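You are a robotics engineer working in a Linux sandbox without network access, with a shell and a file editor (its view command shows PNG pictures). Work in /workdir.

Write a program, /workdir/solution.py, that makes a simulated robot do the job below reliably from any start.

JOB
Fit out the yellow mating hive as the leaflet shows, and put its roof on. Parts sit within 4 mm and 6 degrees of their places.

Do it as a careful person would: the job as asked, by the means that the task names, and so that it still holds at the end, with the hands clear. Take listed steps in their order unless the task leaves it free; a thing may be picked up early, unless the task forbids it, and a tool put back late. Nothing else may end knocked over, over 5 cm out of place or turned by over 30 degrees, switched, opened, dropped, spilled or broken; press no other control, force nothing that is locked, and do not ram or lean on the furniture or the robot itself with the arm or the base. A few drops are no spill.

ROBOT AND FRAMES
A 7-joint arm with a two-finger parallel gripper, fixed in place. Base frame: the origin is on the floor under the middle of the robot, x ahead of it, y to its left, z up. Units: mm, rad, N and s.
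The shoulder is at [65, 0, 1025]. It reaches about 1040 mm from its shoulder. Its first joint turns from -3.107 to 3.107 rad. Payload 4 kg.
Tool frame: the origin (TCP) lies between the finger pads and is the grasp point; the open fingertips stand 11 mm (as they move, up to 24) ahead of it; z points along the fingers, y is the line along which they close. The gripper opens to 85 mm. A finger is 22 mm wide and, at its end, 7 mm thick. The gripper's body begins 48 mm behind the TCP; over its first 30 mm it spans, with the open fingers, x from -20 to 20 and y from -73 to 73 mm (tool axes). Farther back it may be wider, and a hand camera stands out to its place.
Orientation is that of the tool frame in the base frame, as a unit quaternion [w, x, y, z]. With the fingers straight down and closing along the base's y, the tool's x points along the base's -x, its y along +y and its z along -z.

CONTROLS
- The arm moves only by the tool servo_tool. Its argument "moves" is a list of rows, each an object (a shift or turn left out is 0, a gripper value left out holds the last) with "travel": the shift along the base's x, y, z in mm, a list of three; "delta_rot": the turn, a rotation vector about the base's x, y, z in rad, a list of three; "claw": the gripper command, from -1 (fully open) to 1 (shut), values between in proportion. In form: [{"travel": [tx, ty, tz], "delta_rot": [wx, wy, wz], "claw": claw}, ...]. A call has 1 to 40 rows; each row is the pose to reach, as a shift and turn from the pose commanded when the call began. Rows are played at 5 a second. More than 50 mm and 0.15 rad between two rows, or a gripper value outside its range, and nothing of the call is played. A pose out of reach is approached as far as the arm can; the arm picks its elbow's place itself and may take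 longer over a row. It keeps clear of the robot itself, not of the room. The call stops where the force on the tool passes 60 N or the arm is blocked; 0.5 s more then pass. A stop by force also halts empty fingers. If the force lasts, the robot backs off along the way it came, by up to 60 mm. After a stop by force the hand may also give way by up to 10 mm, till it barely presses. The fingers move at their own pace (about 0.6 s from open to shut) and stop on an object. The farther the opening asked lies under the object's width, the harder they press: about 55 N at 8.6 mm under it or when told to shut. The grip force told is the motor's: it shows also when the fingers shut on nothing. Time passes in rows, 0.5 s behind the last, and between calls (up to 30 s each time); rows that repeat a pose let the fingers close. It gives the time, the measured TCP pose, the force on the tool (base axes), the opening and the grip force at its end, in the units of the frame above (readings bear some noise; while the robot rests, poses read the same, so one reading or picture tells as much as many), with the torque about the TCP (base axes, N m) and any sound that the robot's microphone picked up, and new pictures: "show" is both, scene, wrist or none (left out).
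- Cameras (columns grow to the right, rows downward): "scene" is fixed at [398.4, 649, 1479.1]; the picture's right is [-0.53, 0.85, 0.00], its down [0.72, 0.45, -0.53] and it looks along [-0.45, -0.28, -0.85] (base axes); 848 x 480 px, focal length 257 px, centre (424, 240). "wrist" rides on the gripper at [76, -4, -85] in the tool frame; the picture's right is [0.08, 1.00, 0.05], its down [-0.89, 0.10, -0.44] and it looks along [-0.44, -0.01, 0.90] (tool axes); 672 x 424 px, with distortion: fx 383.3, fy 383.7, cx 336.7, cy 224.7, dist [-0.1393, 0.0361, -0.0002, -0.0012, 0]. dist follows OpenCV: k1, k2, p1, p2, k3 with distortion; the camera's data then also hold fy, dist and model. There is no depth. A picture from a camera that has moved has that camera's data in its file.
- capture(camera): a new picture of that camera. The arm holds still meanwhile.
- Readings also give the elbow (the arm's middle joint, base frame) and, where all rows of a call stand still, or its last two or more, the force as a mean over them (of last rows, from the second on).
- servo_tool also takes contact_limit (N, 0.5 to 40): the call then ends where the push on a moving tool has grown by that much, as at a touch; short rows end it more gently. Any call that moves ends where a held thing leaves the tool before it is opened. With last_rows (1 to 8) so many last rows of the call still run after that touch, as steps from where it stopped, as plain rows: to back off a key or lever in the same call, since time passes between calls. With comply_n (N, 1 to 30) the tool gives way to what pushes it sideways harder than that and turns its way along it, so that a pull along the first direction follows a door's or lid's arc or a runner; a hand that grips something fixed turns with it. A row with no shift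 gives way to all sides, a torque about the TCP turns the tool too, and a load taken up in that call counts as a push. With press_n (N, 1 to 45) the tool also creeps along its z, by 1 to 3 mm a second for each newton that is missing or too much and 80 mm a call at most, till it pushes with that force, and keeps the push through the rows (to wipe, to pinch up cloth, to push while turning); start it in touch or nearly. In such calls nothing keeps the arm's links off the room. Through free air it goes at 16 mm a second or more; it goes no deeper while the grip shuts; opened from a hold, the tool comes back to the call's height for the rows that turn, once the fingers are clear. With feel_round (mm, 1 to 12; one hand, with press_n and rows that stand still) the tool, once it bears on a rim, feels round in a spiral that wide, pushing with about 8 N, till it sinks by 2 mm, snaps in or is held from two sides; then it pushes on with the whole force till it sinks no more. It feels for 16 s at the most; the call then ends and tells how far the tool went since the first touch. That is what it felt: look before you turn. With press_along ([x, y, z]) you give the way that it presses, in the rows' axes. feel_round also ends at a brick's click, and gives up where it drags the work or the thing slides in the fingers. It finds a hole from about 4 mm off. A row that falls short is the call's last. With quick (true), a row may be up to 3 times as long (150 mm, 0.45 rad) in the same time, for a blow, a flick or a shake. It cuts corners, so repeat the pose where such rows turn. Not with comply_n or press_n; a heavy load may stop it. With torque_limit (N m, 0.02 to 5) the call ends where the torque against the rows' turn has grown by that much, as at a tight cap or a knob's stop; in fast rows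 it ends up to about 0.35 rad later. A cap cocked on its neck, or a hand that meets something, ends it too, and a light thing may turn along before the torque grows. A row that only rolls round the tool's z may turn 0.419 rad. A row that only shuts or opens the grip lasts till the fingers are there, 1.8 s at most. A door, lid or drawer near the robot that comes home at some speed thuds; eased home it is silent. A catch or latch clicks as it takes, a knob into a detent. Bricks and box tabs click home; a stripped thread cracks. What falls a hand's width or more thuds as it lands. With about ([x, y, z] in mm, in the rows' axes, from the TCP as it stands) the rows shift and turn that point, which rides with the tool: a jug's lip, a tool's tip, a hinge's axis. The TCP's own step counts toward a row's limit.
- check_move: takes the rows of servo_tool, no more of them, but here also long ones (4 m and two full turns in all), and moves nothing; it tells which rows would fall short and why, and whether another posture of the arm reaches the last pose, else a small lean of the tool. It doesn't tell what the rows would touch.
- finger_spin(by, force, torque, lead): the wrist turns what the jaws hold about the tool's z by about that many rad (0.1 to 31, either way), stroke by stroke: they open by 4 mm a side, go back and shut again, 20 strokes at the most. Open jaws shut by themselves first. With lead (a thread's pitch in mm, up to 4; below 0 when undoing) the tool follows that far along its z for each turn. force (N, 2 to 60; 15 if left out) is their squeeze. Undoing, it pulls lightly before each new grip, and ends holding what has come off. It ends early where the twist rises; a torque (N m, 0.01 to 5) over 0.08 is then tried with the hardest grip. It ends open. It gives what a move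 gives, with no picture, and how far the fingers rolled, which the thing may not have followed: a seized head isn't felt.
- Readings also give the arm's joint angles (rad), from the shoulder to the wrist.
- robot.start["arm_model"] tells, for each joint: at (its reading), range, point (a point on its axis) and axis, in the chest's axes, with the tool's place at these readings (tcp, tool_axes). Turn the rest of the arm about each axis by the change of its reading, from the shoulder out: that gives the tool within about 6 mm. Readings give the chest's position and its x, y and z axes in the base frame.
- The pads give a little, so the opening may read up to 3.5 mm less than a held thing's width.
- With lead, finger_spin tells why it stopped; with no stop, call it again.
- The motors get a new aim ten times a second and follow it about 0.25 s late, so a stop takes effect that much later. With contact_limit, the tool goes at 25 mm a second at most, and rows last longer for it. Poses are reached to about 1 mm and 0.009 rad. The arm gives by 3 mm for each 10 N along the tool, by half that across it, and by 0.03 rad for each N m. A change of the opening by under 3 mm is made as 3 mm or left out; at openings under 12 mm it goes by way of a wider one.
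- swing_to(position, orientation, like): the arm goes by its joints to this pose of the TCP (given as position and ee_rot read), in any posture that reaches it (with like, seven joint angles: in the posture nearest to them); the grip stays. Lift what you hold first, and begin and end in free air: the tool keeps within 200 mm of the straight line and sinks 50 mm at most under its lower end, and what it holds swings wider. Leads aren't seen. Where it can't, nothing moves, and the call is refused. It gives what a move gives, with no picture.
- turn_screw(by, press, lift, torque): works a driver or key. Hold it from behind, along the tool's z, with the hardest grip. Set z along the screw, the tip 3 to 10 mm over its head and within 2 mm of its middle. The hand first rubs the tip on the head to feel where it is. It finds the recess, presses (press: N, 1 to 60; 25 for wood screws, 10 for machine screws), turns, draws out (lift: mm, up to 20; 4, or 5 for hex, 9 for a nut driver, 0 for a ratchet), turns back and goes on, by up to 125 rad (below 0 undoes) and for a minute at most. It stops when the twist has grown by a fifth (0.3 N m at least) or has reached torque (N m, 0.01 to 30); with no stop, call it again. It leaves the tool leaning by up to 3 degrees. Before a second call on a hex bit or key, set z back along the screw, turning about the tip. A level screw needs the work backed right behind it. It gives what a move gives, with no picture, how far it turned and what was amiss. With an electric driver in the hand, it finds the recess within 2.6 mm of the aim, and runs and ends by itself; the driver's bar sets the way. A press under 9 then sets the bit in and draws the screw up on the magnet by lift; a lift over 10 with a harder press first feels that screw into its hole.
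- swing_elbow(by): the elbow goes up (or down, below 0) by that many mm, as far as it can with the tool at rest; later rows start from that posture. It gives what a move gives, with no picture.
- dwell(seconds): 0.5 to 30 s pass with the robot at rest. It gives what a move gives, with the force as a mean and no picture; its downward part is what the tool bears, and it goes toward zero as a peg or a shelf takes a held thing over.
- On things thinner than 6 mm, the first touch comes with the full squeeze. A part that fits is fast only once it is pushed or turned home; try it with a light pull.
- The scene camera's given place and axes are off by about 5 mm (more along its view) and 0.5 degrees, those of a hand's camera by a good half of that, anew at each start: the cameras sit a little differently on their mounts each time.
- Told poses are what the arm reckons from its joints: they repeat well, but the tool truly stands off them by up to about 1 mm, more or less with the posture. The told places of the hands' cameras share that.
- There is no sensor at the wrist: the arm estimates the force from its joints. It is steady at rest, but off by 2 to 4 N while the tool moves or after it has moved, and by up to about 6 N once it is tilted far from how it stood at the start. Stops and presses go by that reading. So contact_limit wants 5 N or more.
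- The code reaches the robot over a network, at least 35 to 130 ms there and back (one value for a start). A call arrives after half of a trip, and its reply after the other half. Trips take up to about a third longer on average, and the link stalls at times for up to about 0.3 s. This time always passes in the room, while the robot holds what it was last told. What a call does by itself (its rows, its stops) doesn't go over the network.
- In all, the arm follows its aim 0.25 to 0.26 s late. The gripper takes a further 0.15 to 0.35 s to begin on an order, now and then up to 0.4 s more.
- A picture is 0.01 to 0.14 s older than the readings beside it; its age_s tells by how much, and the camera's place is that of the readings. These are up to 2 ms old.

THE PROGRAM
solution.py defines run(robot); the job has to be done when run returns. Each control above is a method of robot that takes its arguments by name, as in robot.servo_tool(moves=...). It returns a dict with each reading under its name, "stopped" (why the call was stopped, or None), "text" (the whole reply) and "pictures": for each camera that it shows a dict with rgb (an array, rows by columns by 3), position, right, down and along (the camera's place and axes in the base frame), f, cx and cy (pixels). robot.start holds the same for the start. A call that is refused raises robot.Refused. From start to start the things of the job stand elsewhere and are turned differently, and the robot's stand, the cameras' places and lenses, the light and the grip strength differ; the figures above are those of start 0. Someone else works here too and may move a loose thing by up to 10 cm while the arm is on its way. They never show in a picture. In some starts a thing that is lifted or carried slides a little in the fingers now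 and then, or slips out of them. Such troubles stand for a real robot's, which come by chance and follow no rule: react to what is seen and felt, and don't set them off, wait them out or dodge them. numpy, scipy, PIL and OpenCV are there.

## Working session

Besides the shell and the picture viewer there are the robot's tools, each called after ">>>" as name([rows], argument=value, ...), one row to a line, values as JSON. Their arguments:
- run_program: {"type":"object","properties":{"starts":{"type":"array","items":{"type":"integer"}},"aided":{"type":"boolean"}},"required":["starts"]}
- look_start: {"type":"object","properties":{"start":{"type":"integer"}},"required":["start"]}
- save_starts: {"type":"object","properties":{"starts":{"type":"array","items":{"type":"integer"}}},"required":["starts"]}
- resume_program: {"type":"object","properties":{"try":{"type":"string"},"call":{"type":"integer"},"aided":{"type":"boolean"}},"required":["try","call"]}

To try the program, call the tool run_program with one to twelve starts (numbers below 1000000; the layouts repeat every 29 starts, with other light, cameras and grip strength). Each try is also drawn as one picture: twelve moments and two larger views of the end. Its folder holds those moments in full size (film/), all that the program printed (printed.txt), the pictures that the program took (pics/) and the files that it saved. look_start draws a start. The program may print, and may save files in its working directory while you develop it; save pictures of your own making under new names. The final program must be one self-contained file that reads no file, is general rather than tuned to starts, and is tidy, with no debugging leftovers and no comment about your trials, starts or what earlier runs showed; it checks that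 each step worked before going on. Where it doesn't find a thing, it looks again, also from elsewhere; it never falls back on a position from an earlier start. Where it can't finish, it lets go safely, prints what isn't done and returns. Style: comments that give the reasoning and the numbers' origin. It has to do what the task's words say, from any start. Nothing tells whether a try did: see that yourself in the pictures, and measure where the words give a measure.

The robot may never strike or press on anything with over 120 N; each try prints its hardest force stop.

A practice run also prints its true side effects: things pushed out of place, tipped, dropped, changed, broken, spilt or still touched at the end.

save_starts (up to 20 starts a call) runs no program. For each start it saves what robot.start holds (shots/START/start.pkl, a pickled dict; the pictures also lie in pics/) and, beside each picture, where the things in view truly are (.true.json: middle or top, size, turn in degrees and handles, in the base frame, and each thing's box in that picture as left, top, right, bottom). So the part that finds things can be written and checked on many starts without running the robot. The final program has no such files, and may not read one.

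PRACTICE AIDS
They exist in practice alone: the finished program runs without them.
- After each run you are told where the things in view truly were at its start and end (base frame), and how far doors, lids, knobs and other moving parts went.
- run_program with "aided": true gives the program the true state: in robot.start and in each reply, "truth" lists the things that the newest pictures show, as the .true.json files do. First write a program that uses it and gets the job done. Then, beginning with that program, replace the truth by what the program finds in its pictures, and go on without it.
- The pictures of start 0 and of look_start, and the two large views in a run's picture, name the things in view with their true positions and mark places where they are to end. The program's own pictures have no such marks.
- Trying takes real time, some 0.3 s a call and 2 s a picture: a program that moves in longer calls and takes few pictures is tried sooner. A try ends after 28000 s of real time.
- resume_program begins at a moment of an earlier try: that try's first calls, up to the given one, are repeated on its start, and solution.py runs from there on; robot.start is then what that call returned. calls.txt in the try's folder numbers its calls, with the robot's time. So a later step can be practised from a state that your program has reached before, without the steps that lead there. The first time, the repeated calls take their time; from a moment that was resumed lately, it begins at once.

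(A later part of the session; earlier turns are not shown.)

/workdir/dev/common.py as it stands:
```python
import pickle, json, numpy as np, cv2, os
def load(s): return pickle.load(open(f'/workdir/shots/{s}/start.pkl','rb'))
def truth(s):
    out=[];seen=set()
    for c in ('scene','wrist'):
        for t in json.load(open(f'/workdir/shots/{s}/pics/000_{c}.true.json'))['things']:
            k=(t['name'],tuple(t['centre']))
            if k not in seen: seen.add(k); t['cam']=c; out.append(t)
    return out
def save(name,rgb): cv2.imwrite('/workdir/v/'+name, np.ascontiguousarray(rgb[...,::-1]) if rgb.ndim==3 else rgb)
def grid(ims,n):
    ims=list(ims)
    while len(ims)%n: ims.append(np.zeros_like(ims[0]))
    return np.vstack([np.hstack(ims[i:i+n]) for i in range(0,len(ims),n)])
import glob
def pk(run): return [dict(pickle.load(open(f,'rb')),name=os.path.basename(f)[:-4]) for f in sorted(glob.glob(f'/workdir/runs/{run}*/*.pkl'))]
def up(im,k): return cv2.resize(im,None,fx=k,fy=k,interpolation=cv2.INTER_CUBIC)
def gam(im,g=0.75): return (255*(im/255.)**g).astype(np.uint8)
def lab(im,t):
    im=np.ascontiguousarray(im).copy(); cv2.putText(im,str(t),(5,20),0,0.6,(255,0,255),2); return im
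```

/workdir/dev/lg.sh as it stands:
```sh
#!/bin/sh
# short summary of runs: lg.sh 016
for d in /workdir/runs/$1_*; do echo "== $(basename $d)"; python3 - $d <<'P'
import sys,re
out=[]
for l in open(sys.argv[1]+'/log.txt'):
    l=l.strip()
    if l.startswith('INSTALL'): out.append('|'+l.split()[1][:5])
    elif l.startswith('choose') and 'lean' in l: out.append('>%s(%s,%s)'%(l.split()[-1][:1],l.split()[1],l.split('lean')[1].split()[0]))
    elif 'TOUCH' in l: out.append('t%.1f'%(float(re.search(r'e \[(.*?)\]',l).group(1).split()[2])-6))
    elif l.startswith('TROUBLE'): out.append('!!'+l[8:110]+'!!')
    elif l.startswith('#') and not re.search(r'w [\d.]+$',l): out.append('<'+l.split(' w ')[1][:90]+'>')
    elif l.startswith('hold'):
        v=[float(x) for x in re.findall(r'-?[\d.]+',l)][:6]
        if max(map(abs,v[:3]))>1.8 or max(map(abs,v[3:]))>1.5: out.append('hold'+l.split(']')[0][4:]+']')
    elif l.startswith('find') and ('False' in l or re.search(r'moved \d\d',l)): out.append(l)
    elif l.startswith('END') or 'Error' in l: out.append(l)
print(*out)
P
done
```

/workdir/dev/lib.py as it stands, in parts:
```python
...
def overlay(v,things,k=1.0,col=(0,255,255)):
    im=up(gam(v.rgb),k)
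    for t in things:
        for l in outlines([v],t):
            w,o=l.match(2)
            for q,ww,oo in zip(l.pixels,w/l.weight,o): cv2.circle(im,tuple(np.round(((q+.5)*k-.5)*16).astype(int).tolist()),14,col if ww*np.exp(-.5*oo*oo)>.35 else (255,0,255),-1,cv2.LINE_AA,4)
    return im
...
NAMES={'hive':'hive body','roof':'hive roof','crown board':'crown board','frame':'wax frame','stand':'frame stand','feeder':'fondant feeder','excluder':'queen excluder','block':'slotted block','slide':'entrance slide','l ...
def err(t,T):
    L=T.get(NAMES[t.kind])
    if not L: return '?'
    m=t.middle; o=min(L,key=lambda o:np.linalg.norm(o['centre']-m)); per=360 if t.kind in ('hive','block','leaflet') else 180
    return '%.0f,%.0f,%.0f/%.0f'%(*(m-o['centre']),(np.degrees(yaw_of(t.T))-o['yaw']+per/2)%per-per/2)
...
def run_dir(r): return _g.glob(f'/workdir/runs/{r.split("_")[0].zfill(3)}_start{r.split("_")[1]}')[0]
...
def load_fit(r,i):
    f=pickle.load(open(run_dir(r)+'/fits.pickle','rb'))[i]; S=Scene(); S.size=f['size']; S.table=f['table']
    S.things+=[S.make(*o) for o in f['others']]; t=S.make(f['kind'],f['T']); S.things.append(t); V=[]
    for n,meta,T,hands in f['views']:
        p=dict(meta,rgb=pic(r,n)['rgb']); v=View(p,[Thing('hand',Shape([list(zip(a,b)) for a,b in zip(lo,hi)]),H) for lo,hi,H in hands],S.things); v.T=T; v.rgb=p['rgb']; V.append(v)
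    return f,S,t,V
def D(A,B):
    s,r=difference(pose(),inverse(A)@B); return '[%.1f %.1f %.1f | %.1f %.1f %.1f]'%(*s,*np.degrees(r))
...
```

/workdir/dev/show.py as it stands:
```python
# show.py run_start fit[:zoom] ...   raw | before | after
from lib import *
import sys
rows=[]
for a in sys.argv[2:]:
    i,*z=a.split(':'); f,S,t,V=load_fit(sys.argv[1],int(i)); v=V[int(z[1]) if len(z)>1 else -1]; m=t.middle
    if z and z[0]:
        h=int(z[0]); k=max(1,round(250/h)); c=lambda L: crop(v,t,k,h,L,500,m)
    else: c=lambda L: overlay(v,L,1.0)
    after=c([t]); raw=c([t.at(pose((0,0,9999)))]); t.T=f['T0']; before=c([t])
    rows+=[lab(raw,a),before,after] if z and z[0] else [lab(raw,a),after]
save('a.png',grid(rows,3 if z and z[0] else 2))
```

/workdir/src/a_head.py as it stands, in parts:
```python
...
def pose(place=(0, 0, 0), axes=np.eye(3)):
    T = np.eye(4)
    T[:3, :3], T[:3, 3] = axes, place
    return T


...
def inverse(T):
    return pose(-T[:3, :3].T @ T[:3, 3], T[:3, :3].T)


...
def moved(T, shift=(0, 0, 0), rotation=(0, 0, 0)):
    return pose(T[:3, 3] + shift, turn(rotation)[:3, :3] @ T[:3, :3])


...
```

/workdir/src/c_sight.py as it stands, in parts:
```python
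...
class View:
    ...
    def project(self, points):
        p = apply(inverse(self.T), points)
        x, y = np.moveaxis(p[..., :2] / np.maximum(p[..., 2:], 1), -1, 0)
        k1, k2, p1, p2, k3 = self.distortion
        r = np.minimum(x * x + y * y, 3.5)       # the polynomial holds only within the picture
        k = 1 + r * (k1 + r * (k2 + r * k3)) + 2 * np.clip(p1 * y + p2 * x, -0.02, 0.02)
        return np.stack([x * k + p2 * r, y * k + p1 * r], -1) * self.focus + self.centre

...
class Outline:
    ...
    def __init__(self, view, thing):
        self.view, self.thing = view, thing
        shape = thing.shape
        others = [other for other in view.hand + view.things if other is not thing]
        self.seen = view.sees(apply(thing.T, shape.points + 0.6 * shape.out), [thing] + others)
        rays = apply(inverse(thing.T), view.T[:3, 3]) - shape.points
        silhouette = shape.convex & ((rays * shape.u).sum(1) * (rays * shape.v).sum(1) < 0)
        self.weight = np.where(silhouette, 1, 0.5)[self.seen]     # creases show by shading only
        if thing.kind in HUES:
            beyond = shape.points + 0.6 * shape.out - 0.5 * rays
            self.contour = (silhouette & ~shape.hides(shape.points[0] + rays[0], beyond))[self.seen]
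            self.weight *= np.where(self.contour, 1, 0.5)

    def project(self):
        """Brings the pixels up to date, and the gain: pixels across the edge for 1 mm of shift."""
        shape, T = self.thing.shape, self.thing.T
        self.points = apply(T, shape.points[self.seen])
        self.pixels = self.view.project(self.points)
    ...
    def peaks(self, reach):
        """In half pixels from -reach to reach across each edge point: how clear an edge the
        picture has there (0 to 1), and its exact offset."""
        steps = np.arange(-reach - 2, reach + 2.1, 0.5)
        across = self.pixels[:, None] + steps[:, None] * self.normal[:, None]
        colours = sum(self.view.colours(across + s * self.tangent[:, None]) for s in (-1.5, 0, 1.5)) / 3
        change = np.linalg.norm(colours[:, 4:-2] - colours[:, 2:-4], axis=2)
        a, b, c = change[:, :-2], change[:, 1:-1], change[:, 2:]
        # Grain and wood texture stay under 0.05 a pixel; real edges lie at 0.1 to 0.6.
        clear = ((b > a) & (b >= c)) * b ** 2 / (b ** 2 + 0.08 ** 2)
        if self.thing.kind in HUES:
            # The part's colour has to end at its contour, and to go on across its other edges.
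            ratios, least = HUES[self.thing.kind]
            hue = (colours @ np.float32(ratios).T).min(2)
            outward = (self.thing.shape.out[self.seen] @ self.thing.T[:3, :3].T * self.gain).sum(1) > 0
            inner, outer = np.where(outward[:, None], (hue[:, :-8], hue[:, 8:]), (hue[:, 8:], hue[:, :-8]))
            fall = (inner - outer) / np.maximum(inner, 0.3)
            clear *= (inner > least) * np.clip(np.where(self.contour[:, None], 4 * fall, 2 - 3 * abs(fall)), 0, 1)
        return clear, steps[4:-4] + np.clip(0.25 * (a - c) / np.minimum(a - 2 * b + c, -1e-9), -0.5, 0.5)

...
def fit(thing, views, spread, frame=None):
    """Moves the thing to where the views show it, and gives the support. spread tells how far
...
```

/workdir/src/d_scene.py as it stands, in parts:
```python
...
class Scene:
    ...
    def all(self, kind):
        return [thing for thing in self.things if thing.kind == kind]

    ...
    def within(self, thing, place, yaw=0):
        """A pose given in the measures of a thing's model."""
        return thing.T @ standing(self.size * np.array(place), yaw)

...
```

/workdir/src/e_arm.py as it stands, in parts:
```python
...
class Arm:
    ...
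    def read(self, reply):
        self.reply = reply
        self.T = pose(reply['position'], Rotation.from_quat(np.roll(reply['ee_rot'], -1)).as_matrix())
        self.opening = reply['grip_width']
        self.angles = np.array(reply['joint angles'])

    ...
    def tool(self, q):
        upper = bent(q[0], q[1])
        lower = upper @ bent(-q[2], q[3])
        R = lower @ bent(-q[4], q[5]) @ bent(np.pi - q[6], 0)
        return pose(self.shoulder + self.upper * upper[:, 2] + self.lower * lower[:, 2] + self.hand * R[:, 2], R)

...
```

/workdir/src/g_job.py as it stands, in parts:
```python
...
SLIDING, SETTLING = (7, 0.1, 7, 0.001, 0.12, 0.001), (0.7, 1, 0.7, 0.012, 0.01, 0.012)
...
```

```bash
cd /workdir && sed -i "s/r'e \\\\\[(/r' e \\\\[(/" dev/lg.sh; awk '/^PUT/{n++} n==1' runs/016_start1/log.txt | grep -v "line.* w 3.0$" | cut -c1-120 | head -24; cd dev; cat > t14.py <<'E'
from lib import *
ims=[]
F=pickle.load(open(run_dir('16_1')+'/fits.pickle','rb'))
for i in (5,7,9,13,27):
    f,S,t,V=load_fit('16_1',i); v=V[-1]; e=S.all('excluder')[0]; print(t.kind,D(S.within(t,(28,0,10)),e.T))
    c=int(v.project(e.middle)[0]); ims.append(overlay(v,[t] if i==7 else [],3)[100:950,3*c-90:3*c+90])
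save('a.png',np.hstack(ims))
E
python t14.py
```

```text
PUT cpu 24
   #34 t90 swing [ 481.  272.  973.] e [-0.1 -0.6  0.1] [ 0.9 -1.6  2.1] F [-0.1, 0.7, -1.0] w 3.0
  fit2 excluder [35] 0.31 [-0.0 -0.0 -0.0 | -0.0 0.0 0.0] ERR 1.3,0.6,-0.2/0.5 tilt 0
  hold [-0.4 0.2 -0.1 | 0.0 -0.9 0.1] total [-1.0 0.1 -0.0 | 0.2 -1.1 0.2]
  fit3 hive [35] 0.75 [-0.1 0.2 -0.4 | -0.1 -0.0 0.0] ERR -0.8,0.2,-1.2/0.3 tilt 0
  fit4 excluder [37] 0.26 [-0.0 -0.0 0.0 | -0.0 0.0 0.0] ERR 1.6,0.7,-0.0/0.4 tilt 1
  hold [-0.1 -0.0 -0.0 | 0.0 -0.4 -0.0] total [-1.1 0.1 -0.1 | 0.2 -1.5 0.1]
  fit5 hive [37] 0.75 [-0.0 0.2 -0.2 | -0.1 -0.0 -0.0] ERR -0.8,0.2,-1.0/0.3 tilt 0
   #39 t95 line [ 480.  272.  941.] e [-0.2  0.3 46.7] [ 0.7  3.7  2.8] F [-0.1, 0.2, 1.9] w 3.0 stopped in row 9: TOUCH
  fit6 excluder [41] 0.25 [-0.0 -0.0 0.0 | -0.0 0.0 -0.0] ERR 2.0,1.4,0.4/0.3 tilt 1
  hold [-0.2 0.0 0.2 | -0.0 -0.1 -0.1] total [-1.2 0.1 0.1 | 0.2 -1.6 0.0]
  fit7 hive [41] 0.74 [0.3 -0.0 -0.3 | -0.1 -0.0 0.0] ERR -0.9,0.5,-1.0/0.3 tilt 0
   #43 t99 line [ 481.  272.  941.] e [  0.5   0.   51.6] [ 2.1  2.2  1.6] F [0.0, -0.4, 0.8] w 3.0 stopped in row 6: TO
  fit8 excluder [45] 0.25 [-0.0 0.0 0.0 | -0.0 0.0 -0.0] ERR 1.4,1.5,0.3/0.3 tilt 2
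  hold [-0.1 -0.0 0.1 | -0.0 -0.1 -0.0] total [-1.4 0.1 0.2 | 0.1 -1.7 0.0]
  fit9 hive [45] 0.71 [0.0 0.1 -0.3 | -0.1 -0.0 -0.0] ERR -0.8,0.5,-1.1/0.3 tilt 0
   #47 t103 line [ 479.  271.  941.] e [  0.2   0.1  51.5] [ 2.1  5.2 -0.2] F [0.1, -1.1, -0.1] w 3.0 stopped in row 5: 
  fit10 excluder [49] 0.26 [-0.0 0.0 0.0 | -0.0 0.0 -0.0] ERR 2.0,1.0,0.2/0.4 tilt 2
  hold [-0.0 -0.0 -0.1 | 0.0 -0.1 0.0] total [-1.4 0.1 0.2 | 0.2 -1.8 0.1]
  fit11 hive [49] 0.74 [-0.1 -0.0 -0.3 | -0.1 -0.0 -0.0] ERR -0.7,0.5,-1.1/0.3 tilt 0
   #51 t107 line [ 481.  272.  940.] e [-0.3 -0.1 51.1] [-2.4  6.5  0.2] F [-0.4, 0.5, -0.2] w 3.0 stopped in row 6: TOU
  fit12 excluder [53] 0.24 [-0.0 0.0 0.0 | -0.0 0.0 -0.0] ERR 2.3,0.9,0.3/0.3 tilt 2
  hold [-0.1 -0.0 0.1 | -0.0 -0.0 -0.0] total [-1.5 0.1 0.3 | 0.1 -1.8 0.0]
  fit13 hive [53] 0.74 [-0.4 0.2 -0.4 | -0.1 -0.0 0.0] ERR -0.5,0.1,-1.2/0.3 tilt 0
hive [-0.8 -0.5 113.5 | -0.5 0.1 0.1]
hive [0.0 0.1 105.9 | -0.0 -0.0 0.0]
hive [-0.1 -0.3 105.9 | -0.1 -0.1 0.0]
hive [0.2 -0.9 106.0 | 0.4 -0.0 0.0]
hive [-0.1 2.9 106.5 | 0.2 0.1 0.0]
```

View /workdir/v/a.png

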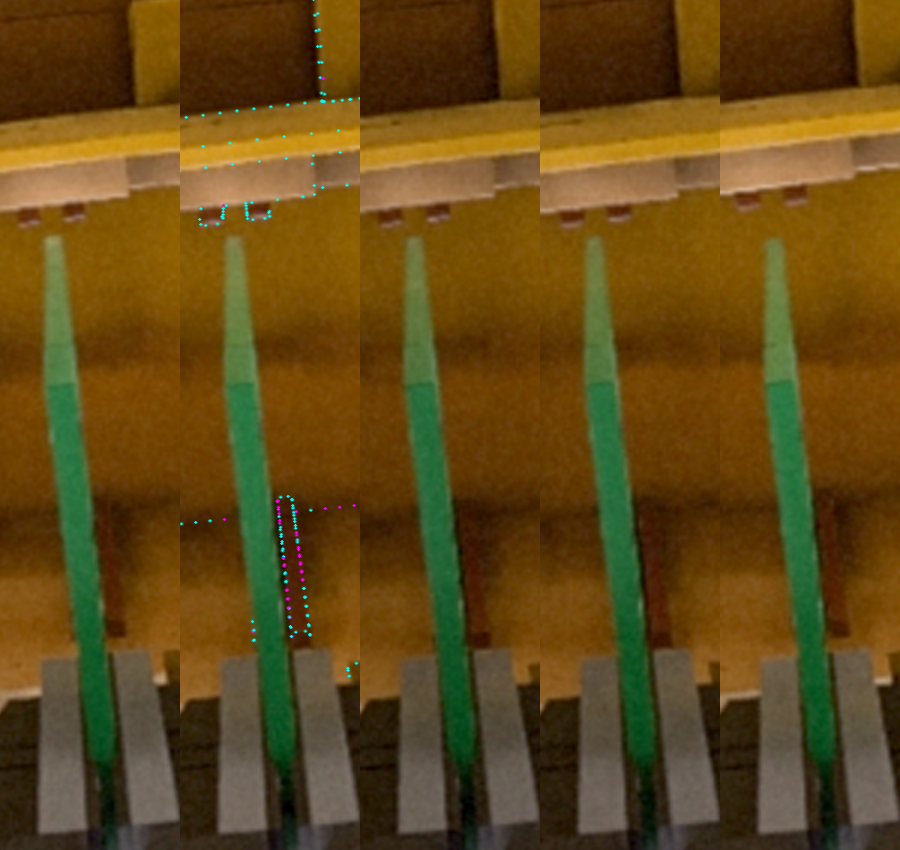

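```bash
cd /workdir && for s in 3 4; do grep -B1 "hold" runs/016_start$s/log.txt | grep -v "^--" | paste - - | sed 's/\[[^]]*|[^]]*\] ERR/ERR/' | cut -c1-190 | tail -6; done; cd dev; python show.py 16_4 28 34; cp ../v/a.png ../v/b.png; python show.py 16_3 20; python -c "
import cv2,numpy as np
cv2.imwrite('../v/a.png',np.vstack([cv2.imread('../v/b.png'),cv2.imread('../v/a.png')]))"
```

```text
  fit2 excluder [34] 0.54 ERR 0.8,-0.7,6.5/0.3 tilt 0	  hold [-0.5 -0.2 0.2 | -0.1 -0.1 -0.1] total [-0.6 -0.2 0.4 | -0.1 -0.2 -0.1]
  fit4 excluder [36] 0.49 ERR 1.1,-1.2,7.2/0.3 tilt 0	  hold [-1.2 -0.1 0.3 | 0.0 0.8 -0.0] total [-1.8 -0.2 0.7 | -0.0 0.6 -0.1]
  fit10 feeder [58] 0.74 ERR -0.5,0.4,-0.5/-0.4 tilt 0	  hold [1.3 -0.3 -5.8 | 0.2 -0.5 -0.0] total [0.9 -0.2 -5.5 | 0.1 -0.8 0.1]
  fit12 feeder [60] 0.75 ERR -0.3,-0.2,0.0/-0.3 tilt 0	  hold [0.0 0.0 -0.0 | -0.0 -0.0 0.0] total [0.9 -0.2 -5.6 | 0.1 -0.8 0.1]
  fit20 frame [104] 0.44 ERR 5.6,-8.5,-1.5/-0.1 tilt 2	  hold [-4.8 -0.6 -2.0 | -0.0 -6.1 0.1] total [-4.5 -0.3 -2.1 | -0.0 -5.9 -0.0]
  fit22 frame [106] 0.38 ERR 9.0,-14.0,-3.8/0.4 tilt 7	  hold [-4.1 -0.2 -1.6 | 0.1 -2.6 -0.1] total [-8.4 -0.5 -4.1 | 0.1 -8.6 -0.2]
  fit18 frame [83] 0.67 ERR 0.0,-0.0,0.8/0.3 tilt 1	  hold [0.3 -0.6 0.3 | 0.6 0.2 -0.0] total [0.3 -0.4 0.3 | 0.3 0.3 -0.2]
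  fit20 frame [85] 0.62 ERR 0.0,0.2,1.5/0.4 tilt 0	  hold [0.3 0.1 0.5 | 0.0 -0.3 0.0] total [0.6 -0.3 0.7 | 0.3 0.0 -0.1]
  fit26 frame [107] 0.47 ERR -0.4,-11.1,-0.5/-0.5 tilt 3	  hold [-2.7 -0.4 -1.8 | -0.2 -7.8 -0.0] total [-2.5 -0.3 -1.9 | -0.0 -7.9 -0.1]
  fit28 frame [109] 0.31 ERR 0.6,-8.5,-2.5/0.0 tilt 8	  hold [1.0 0.0 0.3 | 0.0 1.8 0.0] total [-1.6 -0.3 -1.5 | 0.0 -6.1 -0.1]
  fit30 frame [113] 0.43 ERR -1.0,-14.4,-2.9/-0.9 tilt 7	  hold [-3.4 -0.1 -1.0 | 0.0 -2.4 -0.1] total [-4.8 -0.5 -2.8 | 0.1 -8.5 -0.2]
  fit32 frame [117] 0.46 ERR -1.7,-19.1,-4.5/-0.8 tilt 9	  hold [-3.7 0.0 -0.4 | -0.0 -1.9 0.1] total [-8.4 -0.4 -3.8 | 0.1 -10.4 -0.1]
```

View /workdir/v/a.png

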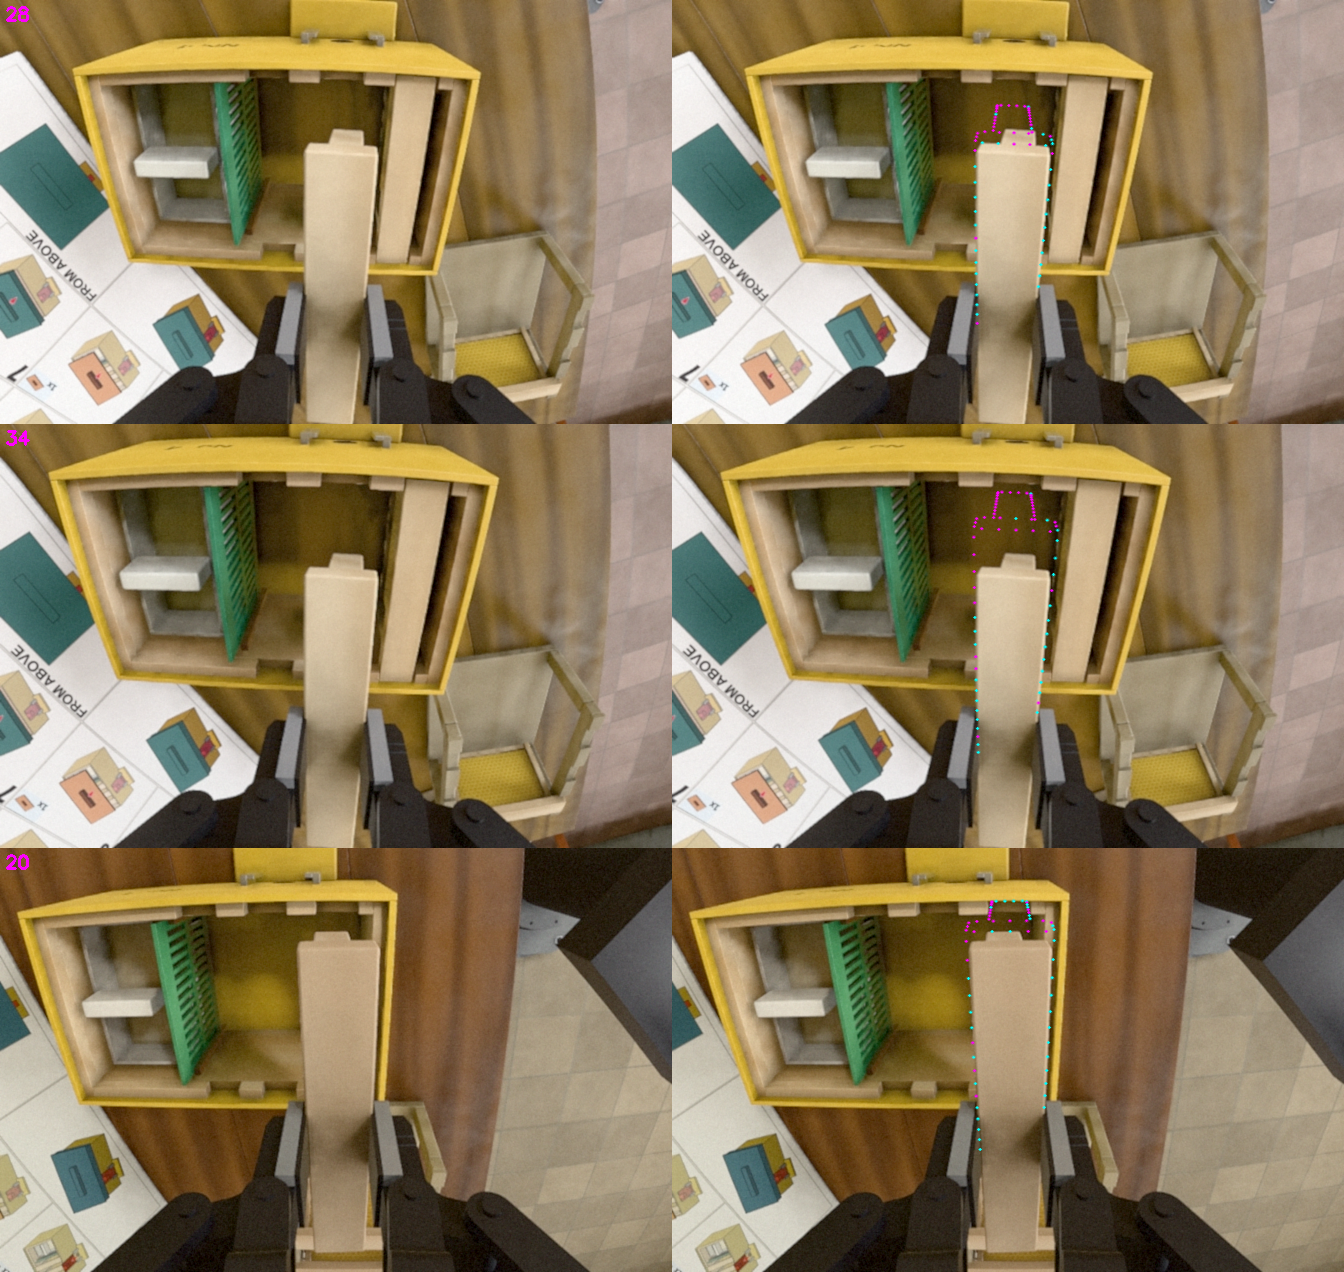

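```bash
cd /workdir && python - <<'E'
p='src/c_sight.py'; s=open(p).read()
s=s.replace('''            self.weight *= np.where(self.contour, 1, 0.5)
''','''            self.weight *= np.where(self.contour, 1, 0.5)
        # A point counts by the pixels that it stands for, so edges seen end on count little.
        self.distance = np.linalg.norm(rays[self.seen], axis=1)
        pixels = 5 * view.focus[0] * np.linalg.norm(np.cross(shape.along, rays)[self.seen], axis=1) / self.distance ** 2
        self.weight *= np.minimum(pixels / 4, np.sqrt(pixels / 4))
''')
s=s.replace("clear *= (inner > least) * np.clip(","clear *= inner > least - 0.3 * (self.distance[:, None] < 220)      # faces that graze the sight pale\n            clear *= np.clip(")
open(p,'w').write(s)
E
cd dev; cat > t16.py <<'E'
from lib import *
import sys,time
cv2.setNumThreads(1)
def hold_fit(part,view,tool):
    start=part.T; frame=tool@pose(12*Z); rated=[]
    def rate(T,spreads,doubt):
        part.T=T
        for spread in spreads: r=fit(part,[view],spread,frame)
        rated.append((r-doubt,part.T))
    rate(start,(SETTLING,SETTLING),0)
    for sink in (3,6,9,12): rate(moved(start,-sink*Z),(SETTLING,(1.5,.1,2,.001,.02,.001),SETTLING),.04+.002*sink)
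    for sink in (0,6): rate(moved(start,-sink*Z),(SETTLING,SLIDING,SETTLING),.1)
    part.T=max(rated,key=lambda p:p[0])[1]
    return np.array([r for r,_ in rated])
for r in sys.argv[1:]:
    F=pickle.load(open(run_dir(r)+'/fits.pickle','rb')); last=None
    for i,f in enumerate(F):
        if len(f['views'])==2 and f['kind']!='hive': last=f
        if tuple(f['spread'])==SETTLING and last is not None:
            # first in-hand picture after a take; rebuild the grip-time prediction from the log
            f,S,t,V=load_fit(r,i); tool=f['frame']@pose(-12*Z)
            L=open(run_dir(r)+'/log.txt').read().split('  fit%d '%i)[1].split('\n')[1]; import re
            h=np.array([float(x) for x in re.findall(r'-?[\d.]+',L)][:6]); G=inverse(f['T'])@tool@inverse(moved(pose(),h[:3],np.radians(h[3:])))
            T0=tool@inverse(G); tr={NAMES[t.kind]:[o for o in f['truth'] if o['name']==NAMES[t.kind]]}; row=[]
            for up_ in (0,5):
                t.T=moved(T0,up_*Z); e0=err(t,tr); t0=time.time(); R=hold_fit(t,V[0],tool); row+=[e0,R if not up_ else R.argmax(),err(t,tr),D(T0@G,t.T@G)]
            print(r,i,t.kind,*row,'%.1fs'%(time.time()-t0)); last=None
E
export OMP_NUM_THREADS=1; (python t16.py 16_1 16_3 >/tmp/a0.txt & python t16.py 16_2 16_4 16_5 > /tmp/a1.txt; wait); cat /tmp/a0.txt /tmp/a1.txt
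```

```text
16_1 2 excluder 0,-0,-0/0 [0.71 0.61 0.63 0.6  0.15 0.61 0.6 ] 0,-0,-0/0 [0.0 -0.2 0.0 | -0.0 -0.1 -0.1] 0,-0,5/0 2 0,-0,-1/0 [-0.1 -0.2 0.9 | -0.0 -0.1 -0.1] 0.2s
16_1 32 feeder -1,0,-1/0 [0.67 0.51 0.34 0.44 0.31 0.64 0.4 ] -0,0,-1/0 [-0.1 0.3 -0.2 | -0.0 0.2 0.0] -1,0,4/0 2 -0,0,-1/0 [-0.8 0.2 0.0 | 0.0 0.6 0.1] 0.3s
16_1 40 frame 1,-3,-1/0 [0.6  0.59 0.42 0.14 0.07 0.54 0.44] 1,-3,-1/0 [0.2 -0.2 0.0 | -0.0 0.0 -0.1] 1,-3,4/0 1 1,-3,1/0 [0.6 -0.0 -1.8 | 0.0 0.0 -0.0] 0.2s
16_1 48 frame -0,-0,-0/-0 [0.37 0.5  0.47 0.19 0.06 0.57 0.4 ] 4,3,-1/0 [-0.5 -0.0 1.4 | 0.0 5.6 -0.1] -0,-0,5/-0 1 1,0,1/-0 [0.8 0.0 -1.6 | -0.0 0.3 0.1] 0.1s
16_1 56 frame -1,-1,-1/0 [0.44 0.49 0.36 0.09 0.06 0.57 0.48] 3,2,-1/0 [-0.5 -0.0 1.1 | -0.0 5.7 -0.1] -1,-1,4/0 1 -0,-0,1/0 [0.7 -0.0 -1.8 | -0.0 0.4 0.0] 0.1s
16_1 64 slide 0,-0,1/-0 [0.55 0.57 0.26 0.21 0.17 0.51 0.65] 2,0,-5/-0 [-3.8 -0.4 4.7 | 0.0 -0.4 -0.1] 0,-0,6/-0 2 -0,-0,-0/-0 [-0.7 -0.1 0.4 | 0.0 -0.6 -0.0] 0.1s
16_1 70 slide -1,-1,-3/0 [0.7  0.51 0.14 0.13 0.12 0.64 0.56] -1,-1,-3/0 [0.0 -0.5 -0.0 | 0.2 0.0 0.1] -1,-1,2/0 1 -0,-0,-2/0 [-0.1 -0.4 -1.5 | 0.2 0.5 0.1] 0.1s
16_3 2 excluder 1,-0,6/0 [0.63 0.58 0.64 0.61 0.44 0.58 0.64] 1,-1,-1/0 [2.7 0.1 7.3 | -0.0 -2.3 0.0] 1,-0,11/0 4 0,0,-1/0 [-0.3 0.1 6.9 | -0.0 -0.2 -0.0] 0.2s
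16_3 10 feeder -1,1,5/-0 [0.33 0.46 0.7  0.54 0.31 0.65 0.65] -1,0,-1/-0 [-1.3 0.3 5.9 | -0.2 0.5 -0.0] -1,1,10/-0 4 -1,0,-1/-0 [-1.3 0.3 6.0 | -0.2 0.5 -0.0] 0.3s
16_3 20 frame -1,0,-0/-0 [0.19 0.56 0.44 0.33 0.26 0.37 0.4 ] -1,0,-3/-0 [0.3 0.2 3.0 | 0.0 0.1 0.0] -1,0,5/-0 3 -1,0,-4/-0 [0.2 0.3 3.7 | 0.0 0.1 -0.1] 0.2s
16_2 2 excluder -1,1,-1/-0 [0.18 0.13 0.14 0.14 0.13 0.58 0.59] 0,0,-6/-0 [-0.6 0.1 5.7 | 0.3 0.2 0.2] -1,1,4/-0 0 -0,1,4/-0 [2.0 0.3 -4.6 | 0.4 -0.0 0.2] 0.2s
16_2 12 feeder 0,-0,-0/1 [0.66 0.54 0.31 0.24 0.11 0.57 0.37] 0,-0,-0/0 [-0.1 -0.1 0.1 | 0.2 0.3 0.2] 0,-0,5/1 2 0,-0,-0/0 [-0.3 -0.1 0.2 | 0.1 0.4 0.2] 0.3s
16_2 20 frame 1,1,0/0 [0.51 0.4  0.24 0.25 0.24 0.41 0.42] 1,1,0/0 [0.0 0.4 -0.0 | -0.0 0.0 0.2] 1,1,5/0 2 1,1,-1/0 [-0.2 0.3 1.0 | -0.0 -0.0 0.1] 0.2s
16_4 2 excluder 0,1,0/0 [0.39 0.67 0.68 0.67 0.66 0.63 0.64] 0,0,-6/0 [-1.8 0.4 5.5 | 0.2 -0.4 0.2] 0,1,5/0 2 0,0,-1/0 [-0.5 0.3 0.7 | 0.1 -0.3 0.1] 0.2s
16_4 10 feeder 1,1,4/0 [0.44 0.65 0.68 0.27 0.32 0.36 0.61] 0,0,0/0 [-1.1 0.7 4.0 | -0.3 0.1 0.1] 1,1,9/0 3 0,0,1/0 [-0.8 0.7 3.6 | -0.3 -0.0 0.2] 0.3s
16_4 18 frame 1,-1,0/0 [0.53 0.38 0.14 0.2  0.04 0.48 0.31] 0,-0,1/0 [-0.2 0.6 -0.1 | -0.1 -0.0 0.1] 1,-1,5/0 2 0,0,-0/0 [-0.4 0.8 0.6 | -0.1 -0.3 0.2] 0.2s
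16_4 26 frame 2,-1,0/-1 [0.46 0.28 0.21 0.22 0.15 0.46 0.43] 1,-0,1/-1 [-0.5 0.5 -0.3 | -0.0 0.0 0.1] 2,-1,5/-1 1 1,-1,3/-1 [-0.0 0.2 -2.2 | -0.0 -0.0 0.2] 0.2s
16_5 2 excluder -1,-1,-1/-0 [0.69 0.47 0.64 0.63 0.62 0.59 0.6 ] -1,-1,-1/-0 [-0.0 0.5 -0.0 | 0.2 0.0 0.2] -1,-1,4/-0 0 -1,-1,4/-0 [1.0 0.3 -4.9 | 0.1 0.0 0.1] 0.2s
16_5 10 feeder 0,0,-1/0 [0.58 0.57 0.34 0.05 0.05 0.49 0.51] 0,0,-1/-0 [-0.0 -0.1 -0.1 | 0.1 0.2 0.2] 0,0,4/0 2 0,0,-1/-0 [-0.1 -0.1 0.2 | 0.1 0.3 0.2] 0.3s
16_5 18 frame -2,-1,-2/-0 [0.19 0.54 0.41 0.21 0.16 0.6  0.46] -1,-3,-3/-1 [0.4 0.2 0.7 | -0.0 1.5 0.1] -2,-1,3/-0 5 -1,-3,2/-1 [1.0 0.3 -4.0 | 0.0 1.4 0.0] 0.1s
16_5 26 frame 1,-1,0/-0 [0.69 0.62 0.59 0.33 0.31 0.63 0.57] 1,-1,0/-0 [0.0 0.3 0.1 | -0.0 -0.0 0.1] 1,-1,5/-0 2 1,-1,-1/-0 [-0.1 0.4 0.9 | -0.0 0.0 -0.0] 0.1s
16_5 34 frame -1,-1,0/0 [0.68 0.55 0.49 0.42 0.02 0.57 0.46] -1,-1,0/0 [0.1 -0.4 0.0 | 0.0 -0.0 0.0] -1,-1,5/0 2 -2,-1,-1/0 [-0.1 -0.5 0.9 | 0.0 0.0 0.0] 0.1s
```

```bash
cd /workdir; ls; ls src dev; wc -l src/*.py; cat build.sh; cat src/a_head.py src/b_shapes.py
```

```text
build.sh
dev
pics
runs
shots
solution.py
src
start0
v
dev:
base.py
common.py
dims.py
hand.py
ik_tail.txt
lg.sh
lib.py
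o1
o2
one.py
p1.py
show.py
survey_tail.txt
t1.py
t10.py
t11.py
t12.py
t13.py
t14.py
t15.py
t16.py
t2.py
t3.py
t4.py
t5.py
t6.py
t7.py
t8.py
t9.py
tri.py
vis0.py
wrap.py

src:
a_head.py
b_shapes.py
c_sight.py
d_scene.py
e_arm.py
f_plan.py
g_job.py
   80 src/a_head.py
  181 src/b_shapes.py
  181 src/c_sight.py
  256 src/d_scene.py
  151 src/e_arm.py
  228 src/f_plan.py
  239 src/g_job.py
 1316 total
#!/bin/sh
cd /workdir
if [ "$1" = clean ]; then cat src/*.py > solution.py; else cat src/*.py dev/wrap.py $1 > solution.py; fi
python -c "import ast;ast.parse(open('/workdir/solution.py').read())"
"""Fits out the mating hive in the leaflet's order: queen excluder, feeder, three frames,
entrance slide, crown board, roof.

Every thing is known as a union of boxes, and is located by fitting the edges of that shape to
the pictures. The same fits calibrate the cameras. Grips are chosen by checking candidates
against a model of the arm and the hand. Units are mm, rad, N and s; a pose is a 4 x 4 matrix.
"""
import copy
import functools
import itertools
from collections import namedtuple

import cv2
import numpy as np
from scipy.spatial.transform import Rotation

X, Y, Z = np.eye(3)


# ------------------------------------------------------------------------------------ poses

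def unit(v):
    return v / np.maximum(np.linalg.norm(v, axis=-1, keepdims=True), 1e-9)


def wrap(angle):
    return (angle + np.pi) % (2 * np.pi) - np.pi


def pose(place=(0, 0, 0), axes=np.eye(3)):
    T = np.eye(4)
    T[:3, :3], T[:3, 3] = axes, place
    return T


def turn(vector, about=(0, 0, 0)):
    """The pose that turns by a rotation vector about a point."""
    R = cv2.Rodrigues(np.asarray(vector, float))[0]
    return pose(about - R @ about, R)


def swing(a, b):
    """The least rotation vector that takes the direction a to the direction b."""
    return unit(np.cross(a, b)) * np.arccos(np.clip(unit(a) @ unit(b), -1, 1))


def inverse(T):
    return pose(-T[:3, :3].T @ T[:3, 3], T[:3, :3].T)


def apply(T, points):
    return np.asarray(points, float) @ T[:3, :3].T + T[:3, 3]


def difference(A, B):
    """Shift and rotation vector, in base axes, that lead from pose A to pose B."""
    return B[:3, 3] - A[:3, 3], Rotation.from_matrix(B[:3, :3] @ A[:3, :3].T).as_rotvec()


def moved(T, shift=(0, 0, 0), rotation=(0, 0, 0)):
    return pose(T[:3, 3] + shift, turn(rotation)[:3, :3] @ T[:3, :3])


def standing(place, yaw):
    return moved(pose(place), rotation=yaw * Z)


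def yaw_of(T):
    return np.arctan2(T[1, 0], T[0, 0])


def level(angle):
    return np.array([np.cos(angle), np.sin(angle), 0])


def square(axes):
    """The nearest true rotation: the robot tells axes rounded to four places."""
    U, _, V = np.linalg.svd(axes)
    return U @ V


# ----------------------------------------------------------------------------------- shapes

class Shape:
    """A union of boxes, each given as (x span, y span, z span[, material])."""

    def __init__(self, boxes):
        spans = np.sort(np.array([box[:3] for box in boxes], float), axis=2)
        self.lo, self.hi = spans[..., 0], spans[..., 1]
        self.material = np.array([box[3] if len(box) > 3 else 0 for box in boxes])
        self.corners = np.array([c for box in spans for c in itertools.product(*box)])
        self.middle = (self.lo.min(0) + self.hi.max(0)) / 2
        self.radius = np.linalg.norm(self.corners - self.middle, axis=1).max()

    def hides(self, eye, points):
        """Which of the points lie behind the shape, seen from the eye."""
        rays = points - eye
        rays = np.where(abs(rays) < 1e-9, 1e-9, rays)[:, None]
        a, b = (self.lo - eye) / rays, (self.hi - eye) / rays
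        enter, leave = np.minimum(a, b).max(2), np.maximum(a, b).min(2)
        return ((0 < enter) & (enter < np.minimum(leave, 1))).any(1)


class Model(Shape):
    """A shape with points, some 5 mm apart, on those edges that can show in a picture."""

    def __init__(self, boxes, least=1):
        super().__init__(boxes)
        samples = {}
        for (lo, hi), a, i, j in itertools.product(zip(self.lo, self.hi), range(3), (0, 1), (0, 1)):
            along, u, v = np.roll(np.eye(3), -a, axis=0)
            start = lo + (hi - lo) * (i * u + j * v)
            u, v = u * (2 * i - 1), v * (2 * j - 1)
            quarters = np.array([-u - v, u - v, u + v, v - u])
            count = max(int((hi[a] - lo[a]) / 5) + 1, least)
            for step in (np.arange(count) + 0.5) / count:
                point = start + step * (hi - lo) * along
                probes = (point + 0.05 * quarters)[:, None]
                inside = ((probes > self.lo) & (probes < self.hi)).all(2)
                filled = inside.any(1)
                flush = filled.sum() == 2 and np.ptp(self.material[inside.argmax(1)][filled]) == 0
                if not (flush or filled.all()):
                    samples[tuple(point.round(1))] = (
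                        point, along, u, v, unit(quarters[~filled].sum(0)), filled.sum() == 1)
        # u and v are the normals of the two faces that meet at the edge.
        self.points, self.along, self.u, self.v, self.out, self.convex = map(
            np.array, zip(*samples.values()))
        self.points -= 0.2 * self.out * self.convex[:, None]     # outer edges are a little blunt

    def scaled(self, size):
        twin = copy.copy(self)
        for name in ('lo', 'hi', 'corners', 'middle', 'radius', 'points'):
            setattr(twin, name, getattr(self, name) * size)
        return twin


class Thing:
    """A shape at a pose."""

    def __init__(self, kind, shape, T):
        self.kind, self.shape, self.T = kind, shape, T
        self.holder = None      # the thing in which it has been set
        self.found = True       # else the pose is no more than a guess

    def at(self, T):
        return Thing(self.kind, self.shape, T)

    @property
    def middle(self):
        return apply(self.T, self.shape.middle)

    @property
    def heights(self):
        return apply(self.T, self.shape.corners)[:, 2]

    def hides(self, eye, points):
        back = inverse(self.T)
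        return self.shape.hides(apply(back, eye), apply(back, points))

    def gap(self, other):
        """A lower bound of the distance to another thing, by separating axes; below 0 they overlap."""
        a, b = self.shape, other.shape
        rough = np.linalg.norm(self.middle - other.middle) - a.radius - b.radius
        if rough > 40:
            return rough
        T = inverse(self.T) @ other.T
        axes = np.vstack([np.eye(3), T[:3, :3].T, np.cross(np.eye(3)[:, None], T[:3, :3].T).reshape(9, 3)])
        axes = unit(axes[np.linalg.norm(axes, axis=1) > 1e-3]).T
        apart = abs(((a.lo + a.hi) / 2 @ axes)[:, None] - apply(T, (b.lo + b.hi) / 2) @ axes)
        reach = ((a.hi - a.lo) @ abs(axes))[:, None] + (b.hi - b.lo) @ abs(T[:3, :3].T @ axes)
        return (apart - reach / 2).max(2).min()


def span(half, middle=0):
    return middle - half, middle + half


# The kit's measures were taken from close pictures, and are given for its largest size. All of
# it comes at one common size between 0.92 and 1, which the program measures. Each origin lies
# in the middle of the thing's underside. The hive's x points to the feeder's end, and its
# entrance is on the side of -y.
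RIM, LEDGE, NOTCH, FLOOR = 116, 110, 100, 10          # heights in the hive
NOTCHES, GROOVE, ENTRANCE = (-80, -40, 0), 28, -40    # places along the hive
WALL, GUIDE_GAP, GUIDE_TOP = 69.6, 4.6, 45            # the outer wall and the slide's guides
SLOT_FLOOR, SLOT_TOP, SHORT_SLOT = 6, 28, -70         # the slotted block
SIDES = (-1, 1)


def hive_boxes():
    boxes = [(span(112), span(WALL), (0, FLOOR)),
             (span(40, ENTRANCE), (-WALL, -WALL - 30), (0, FLOOR))]
    ends = [-100] + [x + s * 12 for x in NOTCHES for s in SIDES] + [100]
    lip = -WALL - GUIDE_GAP
    for s in SIDES:
        lining = (s * 57.5, s * 65.5)
        boxes += [((s * 108, s * 112), span(WALL), (FLOOR, RIM)),
                  (span(108), (s * 65.5, s * WALL), (FLOOR, RIM)),
                  ((s * 100, s * 108), span(65.5), (FLOOR, LEDGE), 1),
                  (span(100), lining, (FLOOR, NOTCH), 1),
                  (span(2.4, ENTRANCE + s * 25.8), (-WALL, lip), (FLOOR, GUIDE_TOP), 2),
                  (span(5.1, ENTRANCE + s * 23.1), (lip, lip - 3.3), (FLOOR, GUIDE_TOP), 2)]
        boxes += [(ends[i:i + 2], lining, (NOTCH, LEDGE), 1) for i in (0, 2, 4, 6)]
        boxes += [(span(2.5, GROOVE + k * 5), (s * 51.5, s * 57.5), (FLOOR, 92), 2) for k in SIDES]
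    return boxes


def stand_boxes():
    boxes = [(span(85), span(69.5), (0, 8))]
    for s in SIDES:
        rail = (s * 57.5, s * 69.5)
        boxes += [(span(7, k * 78), rail, (8, 86)) for k in SIDES] + [(span(85), rail, (86, 99))]
        boxes += [(x, rail, (99, 104)) for x in ((-85, -68), (-42, -13), (13, 42), (68, 85))]
    return boxes


MODELS = {
    'hive': Model(hive_boxes()),
    'stand': Model(stand_boxes()),
    'block': Model([(span(40), span(105), (0, SLOT_FLOOR))]
                   + [(span(6.2, s * 7.95), (-19.5, 104.5), (SLOT_FLOOR, SLOT_TOP)) for s in SIDES]
                   + [(span(30), span(6.2, SHORT_SLOT + s * 7.95), (SLOT_FLOOR, SLOT_TOP))
                      for s in SIDES]),
    'excluder': Model([(span(1.5), span(56), (0, 97))], least=5),      # held, it shows edge on
    'feeder': Model([(span(29), span(55), (0, 27)), (span(26), span(6), (27, 91.7))]
                    + [(span(1.5, s * 27.5), span(55), (27, 70)) for s in SIDES]
                    + [(span(26), span(1.5, s * 53.5), (27, 70)) for s in SIDES]),
    'frame': Model([(span(11), span(64.5), (78, 88)), (span(8), span(53), (0, 5)),
                    (span(1), span(47), (5, 78), 1)]
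                   + [(span(8), span(3, s * 50), (5, 78)) for s in SIDES]),
    'slide': Model([(span(22), span(1.5), (0, 84)), (span(8), (-18.5, -1.5), (68, 84))]),
    'crown board': Model([(span(106.5), span(64), (0, 4.8)), (span(39.7), span(8), (4.8, 18.8), 1)]),
    'roof': Model([(span(119), span(76.5), (0, 34)), (span(121.7), span(79.2), (34, 35)),
                   (span(60), span(11), (35, 52.5))]),
}

PAD, PAD_THICK, PAD_LONG, WIDEST = 11, 7, 38, 85      # a finger pad (half width), the opening


def tip_ahead(opening):
    """How far the fingertips stand ahead of the TCP: they swing on 57 mm links, from the given
    11 mm when open to 24 mm when shut."""
    return min(24.0, np.sqrt(57 ** 2 - (opening / 2 - 5) ** 2) - 32)


@functools.lru_cache(None)
def hand_shape(opening, lens, pads=True):
    """The hand in the tool's frame: given measures, and beyond them what the scene camera shows."""
    tip, half = tip_ahead(opening), opening / 2
    boxes = [(span(20), span(max(half + 31, 66)), (-92, tip - 62)),       # finger links
             (span(39), span(44), (-125, -78)), (span(46), span(46), (-350, -125)),
             ((-64, -39), span(18), (-130, -80)),                          # plug
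             (span(48), (46, 84), (-200, -130)),                           # sensor housing
             ((39, lens[0] + 26), span(17, lens[1]), (-135, lens[2] - 12)),
             (span(20, lens[0]), span(17, lens[1]), (lens[2] - 12, lens[2] + 7))]   # camera
    for s in SIDES:
        boxes.append((span(20), (s * max(half - 15, 0), s * (half + 34)), (tip - 62, tip - PAD_LONG)))
        if pads:
            boxes += [(span(PAD), (s * half, s * (half + PAD_THICK)), (tip - PAD_LONG, tip)),
                      (span(8), (s * half, s * (half + 13)), (tip - PAD_LONG, tip - 5.5))]     # its backing
    return Shape(boxes)
```

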